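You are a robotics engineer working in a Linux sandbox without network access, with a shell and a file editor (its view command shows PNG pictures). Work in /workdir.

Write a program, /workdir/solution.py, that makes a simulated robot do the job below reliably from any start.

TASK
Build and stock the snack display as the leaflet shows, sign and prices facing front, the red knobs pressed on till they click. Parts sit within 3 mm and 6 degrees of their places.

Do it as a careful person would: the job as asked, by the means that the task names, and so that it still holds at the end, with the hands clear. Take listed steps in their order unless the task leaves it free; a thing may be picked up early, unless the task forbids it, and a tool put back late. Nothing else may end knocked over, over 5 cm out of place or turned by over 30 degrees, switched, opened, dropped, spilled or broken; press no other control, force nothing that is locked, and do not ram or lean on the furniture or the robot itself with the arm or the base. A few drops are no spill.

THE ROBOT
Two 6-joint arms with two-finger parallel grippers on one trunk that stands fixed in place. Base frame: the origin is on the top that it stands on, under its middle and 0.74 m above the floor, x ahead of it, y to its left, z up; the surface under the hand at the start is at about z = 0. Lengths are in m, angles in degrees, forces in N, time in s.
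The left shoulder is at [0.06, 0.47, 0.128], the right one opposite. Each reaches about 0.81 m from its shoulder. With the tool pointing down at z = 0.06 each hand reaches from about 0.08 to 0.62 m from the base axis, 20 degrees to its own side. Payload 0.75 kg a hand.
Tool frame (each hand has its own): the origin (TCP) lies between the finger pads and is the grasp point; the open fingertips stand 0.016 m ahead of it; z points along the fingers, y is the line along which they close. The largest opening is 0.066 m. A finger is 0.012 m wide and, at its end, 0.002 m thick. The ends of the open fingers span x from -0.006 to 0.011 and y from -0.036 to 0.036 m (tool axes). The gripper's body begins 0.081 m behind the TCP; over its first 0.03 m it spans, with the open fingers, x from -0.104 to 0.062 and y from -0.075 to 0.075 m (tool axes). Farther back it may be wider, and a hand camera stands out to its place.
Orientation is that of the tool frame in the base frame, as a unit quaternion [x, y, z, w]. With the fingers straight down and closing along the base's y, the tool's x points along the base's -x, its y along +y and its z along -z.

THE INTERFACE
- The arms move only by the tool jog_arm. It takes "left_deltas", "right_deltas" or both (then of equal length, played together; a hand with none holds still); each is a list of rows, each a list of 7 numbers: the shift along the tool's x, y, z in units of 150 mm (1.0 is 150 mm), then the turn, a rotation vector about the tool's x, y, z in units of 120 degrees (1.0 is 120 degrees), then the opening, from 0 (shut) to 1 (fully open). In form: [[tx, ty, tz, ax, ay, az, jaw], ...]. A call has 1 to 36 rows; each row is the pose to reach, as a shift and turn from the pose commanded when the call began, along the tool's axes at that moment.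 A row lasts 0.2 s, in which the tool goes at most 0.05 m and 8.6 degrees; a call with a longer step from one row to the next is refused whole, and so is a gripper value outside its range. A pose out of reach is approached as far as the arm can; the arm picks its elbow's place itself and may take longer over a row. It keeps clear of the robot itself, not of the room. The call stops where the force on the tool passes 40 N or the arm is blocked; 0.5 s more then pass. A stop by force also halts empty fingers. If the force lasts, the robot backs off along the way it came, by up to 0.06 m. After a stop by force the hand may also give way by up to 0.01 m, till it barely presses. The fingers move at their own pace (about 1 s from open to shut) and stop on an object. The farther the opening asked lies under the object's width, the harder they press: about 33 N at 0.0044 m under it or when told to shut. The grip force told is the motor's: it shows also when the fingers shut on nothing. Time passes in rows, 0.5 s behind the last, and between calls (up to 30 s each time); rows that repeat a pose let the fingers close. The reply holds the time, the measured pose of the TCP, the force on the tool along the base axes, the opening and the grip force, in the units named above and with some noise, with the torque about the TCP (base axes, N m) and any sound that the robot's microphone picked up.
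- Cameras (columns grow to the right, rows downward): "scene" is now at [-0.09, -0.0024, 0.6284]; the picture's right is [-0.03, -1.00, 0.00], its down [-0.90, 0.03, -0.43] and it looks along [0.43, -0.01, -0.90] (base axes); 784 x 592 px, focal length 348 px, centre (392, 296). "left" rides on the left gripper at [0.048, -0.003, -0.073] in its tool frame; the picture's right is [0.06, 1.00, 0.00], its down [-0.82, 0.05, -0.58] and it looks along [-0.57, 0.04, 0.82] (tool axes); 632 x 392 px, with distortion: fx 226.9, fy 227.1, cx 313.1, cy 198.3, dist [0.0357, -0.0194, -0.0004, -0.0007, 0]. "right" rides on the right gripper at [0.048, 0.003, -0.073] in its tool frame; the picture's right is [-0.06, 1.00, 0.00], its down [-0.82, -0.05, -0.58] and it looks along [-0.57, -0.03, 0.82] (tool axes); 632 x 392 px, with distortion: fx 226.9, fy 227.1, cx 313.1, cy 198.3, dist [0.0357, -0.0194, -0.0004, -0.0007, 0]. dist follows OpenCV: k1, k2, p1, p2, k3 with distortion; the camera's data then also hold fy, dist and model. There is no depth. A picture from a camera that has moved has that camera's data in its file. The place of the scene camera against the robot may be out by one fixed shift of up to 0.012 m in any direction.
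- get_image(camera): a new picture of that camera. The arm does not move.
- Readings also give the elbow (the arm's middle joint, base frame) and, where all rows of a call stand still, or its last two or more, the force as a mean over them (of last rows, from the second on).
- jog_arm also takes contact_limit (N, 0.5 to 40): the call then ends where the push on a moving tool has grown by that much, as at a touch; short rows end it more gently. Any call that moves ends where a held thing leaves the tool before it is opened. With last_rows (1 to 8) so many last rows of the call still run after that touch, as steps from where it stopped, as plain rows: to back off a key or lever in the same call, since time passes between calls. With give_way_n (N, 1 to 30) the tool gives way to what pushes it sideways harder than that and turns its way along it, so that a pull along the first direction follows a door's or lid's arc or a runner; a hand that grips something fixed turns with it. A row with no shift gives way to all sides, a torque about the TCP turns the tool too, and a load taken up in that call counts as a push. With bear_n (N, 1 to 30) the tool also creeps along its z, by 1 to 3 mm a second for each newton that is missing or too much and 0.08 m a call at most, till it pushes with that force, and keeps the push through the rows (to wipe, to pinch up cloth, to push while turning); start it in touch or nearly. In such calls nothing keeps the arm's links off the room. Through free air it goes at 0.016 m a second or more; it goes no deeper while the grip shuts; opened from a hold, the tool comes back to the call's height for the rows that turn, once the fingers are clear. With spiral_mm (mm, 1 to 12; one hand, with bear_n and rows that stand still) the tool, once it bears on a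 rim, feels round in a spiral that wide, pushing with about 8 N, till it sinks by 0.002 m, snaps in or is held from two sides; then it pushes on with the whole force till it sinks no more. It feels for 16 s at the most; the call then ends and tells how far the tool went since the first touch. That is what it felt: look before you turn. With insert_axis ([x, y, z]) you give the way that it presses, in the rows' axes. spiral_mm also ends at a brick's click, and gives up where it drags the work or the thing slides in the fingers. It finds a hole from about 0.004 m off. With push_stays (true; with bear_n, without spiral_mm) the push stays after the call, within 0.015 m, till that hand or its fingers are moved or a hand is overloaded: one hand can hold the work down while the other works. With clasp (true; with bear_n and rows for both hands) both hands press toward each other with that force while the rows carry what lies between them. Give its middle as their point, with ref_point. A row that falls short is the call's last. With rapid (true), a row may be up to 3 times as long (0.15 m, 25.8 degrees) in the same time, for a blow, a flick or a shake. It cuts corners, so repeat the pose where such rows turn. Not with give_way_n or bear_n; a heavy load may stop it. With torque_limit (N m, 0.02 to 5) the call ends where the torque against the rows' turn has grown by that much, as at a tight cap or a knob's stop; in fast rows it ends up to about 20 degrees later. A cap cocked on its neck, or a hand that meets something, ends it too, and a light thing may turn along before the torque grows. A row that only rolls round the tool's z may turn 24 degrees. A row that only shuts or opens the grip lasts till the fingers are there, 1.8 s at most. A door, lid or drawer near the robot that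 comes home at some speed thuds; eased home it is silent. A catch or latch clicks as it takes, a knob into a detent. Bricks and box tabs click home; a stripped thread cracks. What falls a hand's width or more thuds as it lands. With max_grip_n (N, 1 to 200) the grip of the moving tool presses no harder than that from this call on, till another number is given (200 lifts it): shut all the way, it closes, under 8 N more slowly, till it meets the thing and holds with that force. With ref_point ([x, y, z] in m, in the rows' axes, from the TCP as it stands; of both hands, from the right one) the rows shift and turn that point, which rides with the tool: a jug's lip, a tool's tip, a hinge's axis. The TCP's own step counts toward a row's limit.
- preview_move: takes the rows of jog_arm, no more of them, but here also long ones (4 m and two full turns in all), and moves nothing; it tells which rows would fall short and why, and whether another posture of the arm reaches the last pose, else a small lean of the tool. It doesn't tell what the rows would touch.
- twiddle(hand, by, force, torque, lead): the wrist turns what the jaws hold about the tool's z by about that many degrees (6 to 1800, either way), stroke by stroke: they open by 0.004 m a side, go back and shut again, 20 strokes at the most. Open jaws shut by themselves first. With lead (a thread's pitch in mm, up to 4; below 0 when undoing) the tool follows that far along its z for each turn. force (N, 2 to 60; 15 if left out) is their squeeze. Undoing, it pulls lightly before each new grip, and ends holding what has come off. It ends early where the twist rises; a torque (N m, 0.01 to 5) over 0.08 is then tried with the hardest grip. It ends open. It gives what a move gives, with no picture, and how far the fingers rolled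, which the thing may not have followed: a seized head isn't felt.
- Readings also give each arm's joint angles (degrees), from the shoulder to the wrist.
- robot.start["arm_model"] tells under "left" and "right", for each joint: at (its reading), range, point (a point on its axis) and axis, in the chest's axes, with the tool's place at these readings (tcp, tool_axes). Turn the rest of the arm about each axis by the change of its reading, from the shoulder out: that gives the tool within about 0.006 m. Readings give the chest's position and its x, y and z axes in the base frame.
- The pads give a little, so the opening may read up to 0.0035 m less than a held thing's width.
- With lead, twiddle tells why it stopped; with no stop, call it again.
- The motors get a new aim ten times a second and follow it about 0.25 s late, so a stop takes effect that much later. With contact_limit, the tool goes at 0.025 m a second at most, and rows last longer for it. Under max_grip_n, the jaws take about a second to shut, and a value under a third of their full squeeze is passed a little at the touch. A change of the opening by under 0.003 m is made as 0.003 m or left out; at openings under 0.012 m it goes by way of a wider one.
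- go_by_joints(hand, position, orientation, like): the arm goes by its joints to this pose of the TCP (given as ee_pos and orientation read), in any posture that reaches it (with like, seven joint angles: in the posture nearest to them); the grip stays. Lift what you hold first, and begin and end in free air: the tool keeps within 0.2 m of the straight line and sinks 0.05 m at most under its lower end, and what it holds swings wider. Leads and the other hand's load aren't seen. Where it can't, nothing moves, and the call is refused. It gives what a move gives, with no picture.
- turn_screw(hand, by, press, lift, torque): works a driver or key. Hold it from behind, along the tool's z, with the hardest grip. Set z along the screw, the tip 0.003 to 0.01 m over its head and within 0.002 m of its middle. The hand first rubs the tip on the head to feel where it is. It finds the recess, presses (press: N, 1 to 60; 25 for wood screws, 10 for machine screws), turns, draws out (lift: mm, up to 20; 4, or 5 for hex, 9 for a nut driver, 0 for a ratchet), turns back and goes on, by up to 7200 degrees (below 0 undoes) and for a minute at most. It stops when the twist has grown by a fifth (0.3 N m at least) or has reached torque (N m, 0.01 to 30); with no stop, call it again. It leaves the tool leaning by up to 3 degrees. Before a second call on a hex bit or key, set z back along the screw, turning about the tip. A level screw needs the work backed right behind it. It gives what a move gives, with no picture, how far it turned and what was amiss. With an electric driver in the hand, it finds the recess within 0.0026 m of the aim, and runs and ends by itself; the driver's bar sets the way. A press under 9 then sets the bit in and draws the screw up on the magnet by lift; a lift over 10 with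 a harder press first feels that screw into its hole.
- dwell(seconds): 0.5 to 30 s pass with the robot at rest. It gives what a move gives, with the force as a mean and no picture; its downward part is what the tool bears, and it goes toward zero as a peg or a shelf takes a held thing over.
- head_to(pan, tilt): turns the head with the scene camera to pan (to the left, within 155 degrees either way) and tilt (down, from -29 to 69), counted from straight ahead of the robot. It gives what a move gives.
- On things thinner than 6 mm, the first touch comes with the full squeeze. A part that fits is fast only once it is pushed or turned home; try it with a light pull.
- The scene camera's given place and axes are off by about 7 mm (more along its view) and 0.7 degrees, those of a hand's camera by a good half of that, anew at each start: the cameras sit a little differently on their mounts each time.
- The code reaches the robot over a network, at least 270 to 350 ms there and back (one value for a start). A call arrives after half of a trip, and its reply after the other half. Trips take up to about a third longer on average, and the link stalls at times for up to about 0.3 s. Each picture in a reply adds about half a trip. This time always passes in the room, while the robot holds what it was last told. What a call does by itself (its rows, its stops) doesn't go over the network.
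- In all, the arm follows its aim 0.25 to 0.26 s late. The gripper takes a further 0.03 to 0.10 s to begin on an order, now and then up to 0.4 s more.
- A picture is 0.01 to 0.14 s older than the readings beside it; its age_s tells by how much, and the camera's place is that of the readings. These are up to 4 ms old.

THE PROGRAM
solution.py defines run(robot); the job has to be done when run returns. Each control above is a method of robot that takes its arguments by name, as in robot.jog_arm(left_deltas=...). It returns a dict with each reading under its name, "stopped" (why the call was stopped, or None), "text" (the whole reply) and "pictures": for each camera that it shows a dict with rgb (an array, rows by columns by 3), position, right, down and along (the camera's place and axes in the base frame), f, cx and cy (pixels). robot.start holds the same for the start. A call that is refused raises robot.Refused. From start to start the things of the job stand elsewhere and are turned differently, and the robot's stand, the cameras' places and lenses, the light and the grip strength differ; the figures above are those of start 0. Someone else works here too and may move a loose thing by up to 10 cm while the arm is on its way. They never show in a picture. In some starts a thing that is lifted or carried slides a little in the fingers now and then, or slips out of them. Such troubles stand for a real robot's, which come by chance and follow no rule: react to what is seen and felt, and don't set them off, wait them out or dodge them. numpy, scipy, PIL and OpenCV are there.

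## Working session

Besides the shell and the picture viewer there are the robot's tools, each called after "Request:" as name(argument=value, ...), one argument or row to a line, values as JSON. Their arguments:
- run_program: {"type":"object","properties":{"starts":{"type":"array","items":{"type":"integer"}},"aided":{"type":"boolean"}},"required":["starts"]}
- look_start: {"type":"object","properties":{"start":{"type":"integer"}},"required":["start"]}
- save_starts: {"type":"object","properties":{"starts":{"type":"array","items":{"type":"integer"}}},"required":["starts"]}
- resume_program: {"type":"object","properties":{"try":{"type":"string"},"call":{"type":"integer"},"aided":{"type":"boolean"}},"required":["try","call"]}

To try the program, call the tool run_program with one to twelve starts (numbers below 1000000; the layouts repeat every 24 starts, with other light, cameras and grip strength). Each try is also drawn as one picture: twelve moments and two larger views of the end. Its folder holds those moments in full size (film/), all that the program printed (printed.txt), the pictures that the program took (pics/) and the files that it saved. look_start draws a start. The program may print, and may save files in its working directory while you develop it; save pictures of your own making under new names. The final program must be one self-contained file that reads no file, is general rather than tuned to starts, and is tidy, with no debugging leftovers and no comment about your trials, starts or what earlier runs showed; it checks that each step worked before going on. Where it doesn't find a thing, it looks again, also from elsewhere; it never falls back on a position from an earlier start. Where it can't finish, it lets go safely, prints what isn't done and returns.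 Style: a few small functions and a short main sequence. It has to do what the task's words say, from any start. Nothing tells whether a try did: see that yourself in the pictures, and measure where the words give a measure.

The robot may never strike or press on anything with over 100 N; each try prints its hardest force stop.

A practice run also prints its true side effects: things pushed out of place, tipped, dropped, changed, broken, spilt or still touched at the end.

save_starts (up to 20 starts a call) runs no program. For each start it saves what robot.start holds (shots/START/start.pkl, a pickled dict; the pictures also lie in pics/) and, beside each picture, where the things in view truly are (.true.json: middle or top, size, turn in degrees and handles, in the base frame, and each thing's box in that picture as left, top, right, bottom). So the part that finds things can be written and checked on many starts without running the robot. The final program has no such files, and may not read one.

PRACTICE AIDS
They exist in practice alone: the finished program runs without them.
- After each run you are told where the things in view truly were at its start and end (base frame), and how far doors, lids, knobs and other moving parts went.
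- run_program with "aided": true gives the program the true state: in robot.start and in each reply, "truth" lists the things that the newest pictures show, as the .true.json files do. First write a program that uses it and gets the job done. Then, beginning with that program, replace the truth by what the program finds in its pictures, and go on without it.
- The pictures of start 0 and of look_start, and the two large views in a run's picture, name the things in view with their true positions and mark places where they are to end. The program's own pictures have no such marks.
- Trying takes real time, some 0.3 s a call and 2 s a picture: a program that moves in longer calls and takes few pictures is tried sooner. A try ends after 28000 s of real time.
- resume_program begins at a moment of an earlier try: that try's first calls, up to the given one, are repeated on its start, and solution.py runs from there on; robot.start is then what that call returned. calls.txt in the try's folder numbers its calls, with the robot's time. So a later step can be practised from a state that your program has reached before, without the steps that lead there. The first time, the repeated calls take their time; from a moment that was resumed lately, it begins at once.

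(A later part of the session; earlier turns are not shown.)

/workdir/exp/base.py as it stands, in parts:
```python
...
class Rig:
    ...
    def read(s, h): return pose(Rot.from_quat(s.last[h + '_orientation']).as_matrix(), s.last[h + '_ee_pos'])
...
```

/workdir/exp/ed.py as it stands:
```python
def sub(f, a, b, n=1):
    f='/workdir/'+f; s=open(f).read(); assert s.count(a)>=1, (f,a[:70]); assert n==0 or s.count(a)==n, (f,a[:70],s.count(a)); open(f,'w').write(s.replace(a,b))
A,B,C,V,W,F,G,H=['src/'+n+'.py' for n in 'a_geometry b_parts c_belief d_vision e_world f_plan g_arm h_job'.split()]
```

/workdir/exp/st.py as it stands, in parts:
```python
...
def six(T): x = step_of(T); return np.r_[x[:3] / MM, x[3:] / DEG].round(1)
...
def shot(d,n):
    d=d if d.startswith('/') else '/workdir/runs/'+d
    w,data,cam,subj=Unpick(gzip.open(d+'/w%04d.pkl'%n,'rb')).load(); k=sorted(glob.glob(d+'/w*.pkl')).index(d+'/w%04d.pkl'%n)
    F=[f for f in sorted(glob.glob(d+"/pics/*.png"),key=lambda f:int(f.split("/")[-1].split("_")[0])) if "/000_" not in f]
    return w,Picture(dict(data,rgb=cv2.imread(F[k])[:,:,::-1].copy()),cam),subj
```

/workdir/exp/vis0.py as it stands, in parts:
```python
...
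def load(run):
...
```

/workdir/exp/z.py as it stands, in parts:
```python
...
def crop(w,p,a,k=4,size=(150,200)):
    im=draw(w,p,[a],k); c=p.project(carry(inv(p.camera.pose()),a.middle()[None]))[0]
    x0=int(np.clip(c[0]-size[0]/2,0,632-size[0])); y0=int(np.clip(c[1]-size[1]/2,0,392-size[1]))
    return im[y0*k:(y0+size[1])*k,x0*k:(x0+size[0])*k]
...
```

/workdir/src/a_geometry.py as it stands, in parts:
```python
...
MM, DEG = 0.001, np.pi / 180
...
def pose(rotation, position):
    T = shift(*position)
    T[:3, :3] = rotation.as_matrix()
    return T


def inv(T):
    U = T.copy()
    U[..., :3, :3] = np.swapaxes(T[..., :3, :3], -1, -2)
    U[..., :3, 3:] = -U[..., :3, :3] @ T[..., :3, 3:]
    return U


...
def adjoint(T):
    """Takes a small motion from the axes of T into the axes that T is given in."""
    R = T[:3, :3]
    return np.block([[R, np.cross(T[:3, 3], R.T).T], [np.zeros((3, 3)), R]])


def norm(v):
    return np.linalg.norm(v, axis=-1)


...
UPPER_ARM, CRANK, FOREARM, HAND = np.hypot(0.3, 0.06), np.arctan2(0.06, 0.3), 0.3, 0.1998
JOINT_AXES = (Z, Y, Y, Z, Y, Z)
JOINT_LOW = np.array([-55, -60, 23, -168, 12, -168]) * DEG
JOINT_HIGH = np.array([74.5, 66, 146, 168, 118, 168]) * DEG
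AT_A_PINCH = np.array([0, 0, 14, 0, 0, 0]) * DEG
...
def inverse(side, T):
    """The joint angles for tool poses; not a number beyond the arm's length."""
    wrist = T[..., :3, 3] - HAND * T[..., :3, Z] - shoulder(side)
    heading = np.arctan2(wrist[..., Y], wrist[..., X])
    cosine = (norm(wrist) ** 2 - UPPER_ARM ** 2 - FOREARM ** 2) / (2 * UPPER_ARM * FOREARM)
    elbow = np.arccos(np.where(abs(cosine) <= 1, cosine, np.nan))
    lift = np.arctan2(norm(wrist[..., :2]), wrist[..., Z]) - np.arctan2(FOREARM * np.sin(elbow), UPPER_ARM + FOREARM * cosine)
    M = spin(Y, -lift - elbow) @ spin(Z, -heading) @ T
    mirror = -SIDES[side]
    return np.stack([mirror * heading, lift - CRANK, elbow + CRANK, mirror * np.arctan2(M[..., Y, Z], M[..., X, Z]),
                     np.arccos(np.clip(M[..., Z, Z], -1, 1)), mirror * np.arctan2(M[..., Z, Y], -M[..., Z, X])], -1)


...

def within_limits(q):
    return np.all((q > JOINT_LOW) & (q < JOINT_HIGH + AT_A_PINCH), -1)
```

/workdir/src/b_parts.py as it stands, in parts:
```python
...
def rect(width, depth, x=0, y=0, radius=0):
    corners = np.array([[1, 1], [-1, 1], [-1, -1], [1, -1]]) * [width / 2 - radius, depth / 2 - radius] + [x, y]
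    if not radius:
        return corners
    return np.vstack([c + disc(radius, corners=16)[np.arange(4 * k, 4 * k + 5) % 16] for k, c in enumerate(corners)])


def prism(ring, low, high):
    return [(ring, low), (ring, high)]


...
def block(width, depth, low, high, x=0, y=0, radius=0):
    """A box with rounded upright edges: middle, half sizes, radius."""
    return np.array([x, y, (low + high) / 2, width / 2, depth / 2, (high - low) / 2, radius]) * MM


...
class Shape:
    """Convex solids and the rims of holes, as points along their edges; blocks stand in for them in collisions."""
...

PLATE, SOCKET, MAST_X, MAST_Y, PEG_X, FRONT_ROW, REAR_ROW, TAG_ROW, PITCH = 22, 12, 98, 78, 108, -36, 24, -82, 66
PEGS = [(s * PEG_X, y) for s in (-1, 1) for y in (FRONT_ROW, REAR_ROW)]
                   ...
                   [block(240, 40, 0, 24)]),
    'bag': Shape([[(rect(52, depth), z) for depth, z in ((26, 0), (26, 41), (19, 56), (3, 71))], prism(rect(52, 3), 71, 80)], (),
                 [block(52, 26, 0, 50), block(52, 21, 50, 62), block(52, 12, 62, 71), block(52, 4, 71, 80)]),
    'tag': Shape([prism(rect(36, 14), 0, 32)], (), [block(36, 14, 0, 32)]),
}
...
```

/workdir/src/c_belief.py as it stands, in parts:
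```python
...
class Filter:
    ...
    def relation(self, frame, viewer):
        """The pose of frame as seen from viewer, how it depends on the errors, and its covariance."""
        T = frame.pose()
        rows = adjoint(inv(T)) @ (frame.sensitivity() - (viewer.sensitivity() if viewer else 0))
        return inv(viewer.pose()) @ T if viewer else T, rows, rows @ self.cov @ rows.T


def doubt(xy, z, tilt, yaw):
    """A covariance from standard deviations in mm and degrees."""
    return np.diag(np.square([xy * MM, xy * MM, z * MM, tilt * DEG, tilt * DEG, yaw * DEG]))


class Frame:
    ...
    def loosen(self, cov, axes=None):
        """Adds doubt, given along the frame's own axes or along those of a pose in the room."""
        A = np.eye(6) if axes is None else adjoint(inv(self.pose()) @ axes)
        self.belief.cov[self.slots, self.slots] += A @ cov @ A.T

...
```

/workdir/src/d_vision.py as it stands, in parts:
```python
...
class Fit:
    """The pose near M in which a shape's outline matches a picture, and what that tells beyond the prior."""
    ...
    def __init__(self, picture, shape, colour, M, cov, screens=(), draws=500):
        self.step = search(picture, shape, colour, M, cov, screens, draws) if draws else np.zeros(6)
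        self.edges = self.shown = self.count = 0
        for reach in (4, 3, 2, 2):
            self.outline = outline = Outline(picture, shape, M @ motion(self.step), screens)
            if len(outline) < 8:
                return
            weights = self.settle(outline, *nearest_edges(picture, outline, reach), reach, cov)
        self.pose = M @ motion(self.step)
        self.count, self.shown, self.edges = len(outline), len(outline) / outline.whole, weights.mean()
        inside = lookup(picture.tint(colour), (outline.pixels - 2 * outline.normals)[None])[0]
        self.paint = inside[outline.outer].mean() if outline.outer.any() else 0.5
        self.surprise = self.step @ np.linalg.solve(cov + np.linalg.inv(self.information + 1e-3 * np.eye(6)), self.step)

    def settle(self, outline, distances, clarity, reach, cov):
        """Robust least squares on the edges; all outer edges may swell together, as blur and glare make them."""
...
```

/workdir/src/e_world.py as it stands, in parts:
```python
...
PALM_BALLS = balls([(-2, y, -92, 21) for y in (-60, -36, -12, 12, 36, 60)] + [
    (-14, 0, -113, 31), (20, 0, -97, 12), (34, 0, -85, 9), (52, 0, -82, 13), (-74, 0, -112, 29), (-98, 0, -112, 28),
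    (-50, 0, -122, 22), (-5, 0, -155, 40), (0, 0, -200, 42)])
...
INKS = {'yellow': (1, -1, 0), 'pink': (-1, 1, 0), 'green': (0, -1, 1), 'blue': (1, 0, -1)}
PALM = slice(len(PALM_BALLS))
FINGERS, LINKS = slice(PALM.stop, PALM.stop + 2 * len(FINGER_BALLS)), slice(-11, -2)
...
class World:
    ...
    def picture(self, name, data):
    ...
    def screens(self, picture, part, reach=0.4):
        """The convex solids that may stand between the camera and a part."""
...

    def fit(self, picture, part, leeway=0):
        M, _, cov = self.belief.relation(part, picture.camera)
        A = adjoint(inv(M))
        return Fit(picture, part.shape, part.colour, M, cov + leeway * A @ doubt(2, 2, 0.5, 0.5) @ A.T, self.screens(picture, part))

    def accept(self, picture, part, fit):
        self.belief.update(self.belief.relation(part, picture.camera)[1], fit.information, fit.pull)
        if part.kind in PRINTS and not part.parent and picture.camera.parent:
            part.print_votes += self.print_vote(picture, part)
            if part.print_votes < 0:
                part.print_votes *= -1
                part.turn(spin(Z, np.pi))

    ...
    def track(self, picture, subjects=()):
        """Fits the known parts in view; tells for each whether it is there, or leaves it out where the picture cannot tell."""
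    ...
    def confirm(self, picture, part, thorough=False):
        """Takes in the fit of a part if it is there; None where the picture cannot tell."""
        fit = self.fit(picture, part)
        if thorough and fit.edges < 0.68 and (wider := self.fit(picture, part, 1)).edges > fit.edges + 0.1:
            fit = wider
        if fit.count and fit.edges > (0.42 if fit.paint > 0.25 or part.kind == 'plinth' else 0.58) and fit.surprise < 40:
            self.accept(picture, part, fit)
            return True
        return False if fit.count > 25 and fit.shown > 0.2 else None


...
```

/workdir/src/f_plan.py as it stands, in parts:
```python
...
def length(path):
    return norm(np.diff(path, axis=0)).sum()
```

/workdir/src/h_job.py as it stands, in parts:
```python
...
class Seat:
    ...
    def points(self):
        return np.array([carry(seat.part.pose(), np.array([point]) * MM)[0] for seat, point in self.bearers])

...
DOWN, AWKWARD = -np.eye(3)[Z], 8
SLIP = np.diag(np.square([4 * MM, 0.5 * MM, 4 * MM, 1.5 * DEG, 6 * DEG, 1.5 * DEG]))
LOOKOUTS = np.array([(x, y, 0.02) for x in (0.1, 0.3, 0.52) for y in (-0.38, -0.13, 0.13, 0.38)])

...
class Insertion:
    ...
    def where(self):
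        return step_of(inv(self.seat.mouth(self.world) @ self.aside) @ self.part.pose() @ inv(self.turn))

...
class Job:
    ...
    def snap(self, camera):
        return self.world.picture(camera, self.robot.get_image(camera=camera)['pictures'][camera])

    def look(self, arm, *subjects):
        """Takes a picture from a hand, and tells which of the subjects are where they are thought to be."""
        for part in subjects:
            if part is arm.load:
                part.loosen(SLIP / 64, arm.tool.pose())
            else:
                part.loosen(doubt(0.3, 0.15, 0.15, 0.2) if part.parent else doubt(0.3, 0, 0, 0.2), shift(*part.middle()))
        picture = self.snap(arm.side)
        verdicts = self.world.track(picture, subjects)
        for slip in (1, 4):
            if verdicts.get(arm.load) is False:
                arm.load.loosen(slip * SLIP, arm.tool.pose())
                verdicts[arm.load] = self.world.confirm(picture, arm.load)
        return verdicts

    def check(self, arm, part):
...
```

```bash
cd /workdir; cp -r src src_020; cat > /tmp/e1.py <<'E'
exec(open('/workdir/exp/ed.py').read())
# geometry
sub(A,"JOINT_LOW = np.array([-55, -60, 23, -168, 12, -168]) * DEG","JOINT_LOW = np.array([-55, -60, 26, -168, 12, -168]) * DEG")
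sub(A,'''    """The joint angles for tool poses; not a number beyond the arm's length."""''','''    """The joint angles for tool poses; beyond the arm's length, those of the stretched arm."""''')
sub(A,'''    cosine = (norm(wrist) ** 2 - UPPER_ARM ** 2 - FOREARM ** 2) / (2 * UPPER_ARM * FOREARM)
    elbow = np.arccos(np.where(abs(cosine) <= 1, cosine, np.nan))
''','''    cosine = np.clip((norm(wrist) ** 2 - UPPER_ARM ** 2 - FOREARM ** 2) / (2 * UPPER_ARM * FOREARM), -1, 1)
    elbow = np.arccos(cosine)
''')
sub(A,'''def within_limits(q):
    return np.all((q > JOINT_LOW) & (q < JOINT_HIGH + AT_A_PINCH), -1)''','''def excess(q):
    """How far a posture is beyond a joint's limit, or has the wrist too near the waist's axis, round which it would whirl."""
    radius = UPPER_ARM * np.sin(q[..., 1] + CRANK) + FOREARM * np.sin(q[..., 1] + q[..., 2])
    return np.maximum(np.maximum(JOINT_LOW - q, q - JOINT_HIGH - AT_A_PINCH).max(-1), (0.07 - radius) / FOREARM)


def within_limits(q):
    return excess(q) < 0''')
# parts
sub(B,'''PLATE, SOCKET, MAST_X,''','''@functools.lru_cache(maxsize=16)
def bag(wide=1.0, thick=1.0):
    """A bag, squeezed to a share of its width or thickness; no edge shows where the crimp begins."""
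    body = [(rect(52 * wide, depth * thick), z) for depth, z in ((26, 0), (26, 41), (19, 56), (3, 71))]
    shape = Shape([body, prism(rect(52 * wide, 3 * thick), 71, 80)], (),
                  [block(52, 26, 0, 50), block(52, 21, 50, 62), block(52, 12, 62, 71), block(52, 4, 71, 80)])
    shape.normals[abs(shape.points[:, Z] - 71 * MM) < 0.01 * MM] = 0
    return shape


PLATE, SOCKET, MAST_X,''')
sub(B,'''    'bag': Shape([[(rect(52, depth), z) for depth, z in ((26, 0), (26, 41), (19, 56), (3, 71))], prism(rect(52, 3), 71, 80)], (),
                 [block(52, 26, 0, 50), block(52, 21, 50, 62), block(52, 12, 62, 71), block(52, 4, 71, 80)]),
''','''    'bag': bag(),
''')
E
python /tmp/e1.py; cat exp/lib.py | head -20; cat exp/z.py
```

```text
import json,glob,pickle,time,sys
for f in sorted(glob.glob('/workdir/src/[a-y]_*.py')): exec(compile(open(f).read(),f,'exec'))
np.set_printoptions(suppress=True,linewidth=200,precision=2)
def kind_of(n):
    k='shelf' if 'shelf' in n else 'knob' if 'knob' in n else [k for k in SHAPES if k in n][0]
    return k,{'plinth':'black','header':'yellow','shelf':'white','mast':'tan','riser':'tan','knob':'red'}.get(k,n.split()[0])
def readpose(r,h): return pose(Rotation.from_quat(r[h+'_orientation']),r[h+'_ee_pos'])
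def loadpic(f): return dict(json.load(open(f[:-4]+'.json')),rgb=cv2.imread(f)[:,:,::-1].copy())
def truth_of(s):
    T={}
    for c in ('scene','left','right'):
        for t in json.load(open(f'/workdir/shots/{s%24}/pics/000_{c}.true.json'))['things']: T[(t['name'],tuple(t['centre']))]=t
    return list(T.values())
def overlay(w,p,parts=None,k=1):
    im=cv2.resize(np.clip(p.rgb[:,:,::-1],0,255).astype('u1'),None,fx=k,fy=k,interpolation=cv2.INTER_CUBIC)
    for a in parts or w.known():
        for u in Outline(p,a.shape,inv(p.camera.pose())@a.pose(),w.screens(p,a)).pixels: cv2.circle(im,tuple(np.round((u+.5)*k-.5).astype(int)),0 if k<3 else 1,(255,255,0) if a.colour!='white' else (255,0,0),-1)
    return im
def looks(run):
    L=json.load(open(f'/workdir/runs/{run}/log.json')); F=[f for f in sorted(glob.glob(f'/workdir/runs/{run}/pics/*.png')) if '/000_' not in f]
"""python exp/z.py RUN n:x0,y0,x1,y1 ... zoomed overlays, after tracking"""
exec(open('/workdir/exp/st.py').read())
import sys
def draw(w,p,parts,k=4):
    im=cv2.resize(np.clip(p.rgb[:,:,::-1],0,255).astype('u1'),None,fx=k,fy=k,interpolation=cv2.INTER_CUBIC)
    for a in parts:
        for u in w.outline(p,a).pixels: cv2.circle(im,tuple(np.round((u+.5)*k-.5).astype(int)),1,(255,255,0),-1)
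    return im
def crop(w,p,a,k=4,size=(150,200)):
    im=draw(w,p,[a],k); c=p.project(carry(inv(p.camera.pose()),a.middle()[None]))[0]
    x0=int(np.clip(c[0]-size[0]/2,0,632-size[0])); y0=int(np.clip(c[1]-size[1]/2,0,392-size[1]))
    return im[y0*k:(y0+size[1])*k,x0*k:(x0+size[0])*k]
if __name__=='__main__':
    ims=[]
    for n in sys.argv[2:]:
        w,p,s=shot(sys.argv[1],int(n)); w.track(p,s); a=[x for x in s if x.kind in('bag','tag')][0]
        ims.append(crop(w,p,a,3))
    cv2.imwrite('/workdir/v/a.jpg',np.hstack(ims))
```

```bash
cd /workdir; cat > /tmp/e2.py <<'E'
exec(open('/workdir/exp/ed.py').read())
sub(V,'''        self.edges = self.shown = self.count = 0
''','''        self.edges = self.shown = self.count = self.merit = 0
''')
sub(V,'''self.information + 1e-3 * np.eye(6)), self.step)
''','''self.information + 1e-3 * np.eye(6)), self.step)
        self.merit = self.edges - 0.004 * self.surprise
''')
sub(W,'''    def fit(self, picture, part, leeway=0):
        M, _, cov = self.belief.relation(part, picture.camera)
        A = adjoint(inv(M))
        return Fit(picture, part.shape, part.colour, M, cov + leeway * A @ doubt(2, 2, 0.5, 0.5) @ A.T, self.screens(picture, part))
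''','''    def fit(self, picture, part):
        M, _, cov = self.belief.relation(part, picture.camera)
        return Fit(picture, part.shape, part.colour, M, cov, self.screens(picture, part))

    def thorough_fit(self, picture, part):
        """Allows that the part has slid in the fingers, or that the hand is off, where that makes for a much better fit."""
        fit, tool = self.fit(picture, part), picture.camera.parent
        for frame, cov in [(part, SLIP), (part, 4 * SLIP)] if part.parent is tool else [(tool, doubt(2, 2, 0.5, 0.5))]:
            if fit.merit < 0.74:
                before = self.belief.cov.copy()
                frame.loosen(cov, tool.pose())
                if (wider := self.fit(picture, part)).merit > fit.merit + 0.07:
                    fit = wider
                else:
                    self.belief.cov = before
        return fit
''')
sub(W,'''        """Takes in the fit of a part if it is there; None where the picture cannot tell."""
        fit = self.fit(picture, part)
        if thorough and fit.edges < 0.68 and (wider := self.fit(picture, part, 1)).edges > fit.edges + 0.1:
            fit = wider
        if fit.count and fit.edges > (0.42 if fit.paint > 0.25 or part.kind == 'plinth' else 0.58) and fit.surprise < 40:
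            self.accept(picture, part, fit)
            return True
''','''        """Takes in the fit of a part if it is there, and tells how clear that is; None where the picture cannot tell."""
        fit = (self.thorough_fit if thorough else self.fit)(picture, part)
        if fit.count and fit.edges > (0.42 if fit.paint > 0.25 or part.kind == 'plinth' else 0.58) and fit.surprise < 40:
            self.accept(picture, part, fit)
            return fit.edges * min(1, 0.5 + fit.shown)
''')
sub(W,'''PALM = slice(len(PALM_BALLS))''','''SLIP = np.diag(np.square([4 * MM, 0.5 * MM, 4 * MM, 1.5 * DEG, 6 * DEG, 1.5 * DEG]))
PALM = slice(len(PALM_BALLS))''')
sub(H,'''SLIP = np.diag(np.square([4 * MM, 0.5 * MM, 4 * MM, 1.5 * DEG, 6 * DEG, 1.5 * DEG]))
''','')
sub(H,'''        picture = self.snap(arm.side)
        verdicts = self.world.track(picture, subjects)
        for slip in (1, 4):
            if verdicts.get(arm.load) is False:
                arm.load.loosen(slip * SLIP, arm.tool.pose())
                verdicts[arm.load] = self.world.confirm(picture, arm.load)
        return verdicts
''','''        return self.world.track(self.snap(arm.side), subjects)
''')
E
python /tmp/e2.py; cat > exp/zb.py <<'E'
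"""python exp/zb.py start:n ... bag pictures with the squeezed shape"""
exec(open('/workdir/exp/z.py').read().split("if __name__")[0])
ims=[]
for arg in sys.argv[1:]:
    d,n=arg.split(':'); d='020_start'+d; n=min((int(f[-8:-4]) for f in glob.glob('/workdir/runs/%s/w*.pkl'%d)),key=lambda m:abs(m-int(n)))
    w,p,s=shot(d,n); a=[x for x in s if x.kind=='bag'][0]; tool=p.camera.parent
    if a.parent is tool:
        width=w.widths[tool.side]
        a.shape=bag(round(width/.052,2),1.02) if width>.04 else bag(1,.91)
        a.loosen(SLIP/4,tool.pose())
    L=a.local.copy(); f=w.thorough_fit(p,a); v=w.track(p,s); print(arg,n,a.parent is tool,'e%.2f p%.2f s%.0f shown%.2f'%(f.edges,f.paint,f.surprise,f.shown),six(inv(L)@a.local))
    ims.append(crop(w,p,a,3,(160,190)))
cv2.imwrite('/workdir/v/a.jpg',np.vstack([np.hstack(ims[:len(ims)//2]),np.hstack(ims[len(ims)//2:])]))
E
export OMP_NUM_THREADS=1; grep -n -E "pick .*bag|rolled|sunk|came over" runs/020_start27/log.txt | tail -22 | cut -c1-130; python exp/zb.py 27:506 27:550 27:560 31:320 35:405 34:555
```

```text
405: 442  835.6    probed [0.7, 0.4, -12.5, 0.3, 0.1, -0.1] F [-1.2, -1.7, 5.9] sunk True
423: 460  875.1    probed [4.5, -43.3, 22.6, 15.7, 1.0, 0.0] F [-0.9, 1.1, -1.5] came over
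432: 471  892.4    probed [-1.0, 0.8, -0.8, 3.3, 0.5, -0.2] F [-3.6, 4.6, 2.6] rolled False
441: 483  907.9    probed [-2.0, -1.5, -8.9, -0.2, 0.1, 0.2] F [-3.2, 3.9, 0.3] rolled True
442: 484  910.5    probed [-0.1, 0.7, -13.3, -0.0, -0.1, -0.0] F [-2.0, 0.2, 4.1] sunk True
450: 488  914.5 pick green bag [ 386. -142.   40.] left w52@0,74 lean-40 cost1.7
459: 497  941.0    probed [-17.4, -21.6, 39.1, -18.9, 7.5, -0.3] F [-0.7, 0.2, 0.0] came over
465: 506  953.4    probed [-2.5, 8.4, -7.0, 2.4, 0.4, -0.2] F [3.5, -5.0, -0.1] rolled True
466: 507  956.3    probed [-1.5, 2.4, -12.3, 0.7, -0.0, 0.1] F [1.7, -1.1, 1.1] sunk True
474: 512  970.3 pick pink bag [ 477. -262.   40.] right w52@0,50 lean10 cost4.9 to [ 0.22 -0.09]
487: 529 1011.3 pick pink bag [219. -89.  40.] left w52@0,75 lean30 cost2.7
496: 541 1041.0    probed [-15.6, 13.7, 172.6, 18.8, -9.1, 0.4] F [0.6, -0.5, -0.5] came over
502: 550 1056.0    probed [-3.6, -13.9, -14.8, -13.5, 0.9, -0.1] F [-3.3, 4.8, 1.4] rolled False
509: 560 1072.6    probed [-2.0, -2.9, -11.6, -0.2, 0.3, -0.2] F [-3.0, 3.5, -0.7] rolled True
510: 561 1075.4    probed [0.6, 3.1, -14.3, 0.7, -0.0, -0.2] F [0.7, -1.2, 1.7] sunk True
530: 572 1095.1 pick pink bag [ 178. -200.   40.] right w26@2,38 lean20 cost5.5 to [ 0.22 -0.05]
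544: 588 1137.7 pick pink bag [220. -48.  40.] left w52@0,75 lean30 cost2.9
553: 599 1166.3    probed [3.4, -0.1, 78.8, 18.3, -9.4, 0.4] F [-0.8, 1.5, -0.9] came over
559: 608 1180.0    probed [-1.0, 0.3, -5.2, -0.8, -0.1, 0.1] F [-2.2, 4.2, 2.4] rolled True
560: 609 1183.3    probed [0.2, 3.5, -11.3, 0.6, -0.0, 0.0] F [2.4, -0.7, 7.0] sunk True
656: 642 1223.7 pick pink bag [416. 131.  81.] left w3@8,84 lean50 cost7.2
659: 645 1248.6 TROUBLE in pick : the pink bag is not where it was
27:506 506 True e0.77 p0.70 s9 shown0.82 [-2.4 -2.   1.3  2.1  0.6  1.3]
27:550 550 True e0.54 p0.61 s10 shown0.98 [-0.2  5.7  3.5  4.8 -0.1 -1.5]
27:560 560 True e0.56 p0.85 s8 shown0.81 [ 0.7  7.1 10.6  0.8 -0.5  0.1]
31:320 320 True e0.64 p1.00 s3 shown0.78 [-1.3 -2.6  1.6 -0.5 -0.2  0.4]
35:405 405 True e0.83 p1.00 s9 shown0.79 [-1.1 -7.5  1.5 -6.1 -0.4  0.9]
34:555 555 True e0.64 p1.00 s4 shown0.35 [ 2.3 -1.9  2.7 -1.8 -1.9 -1.1]
```

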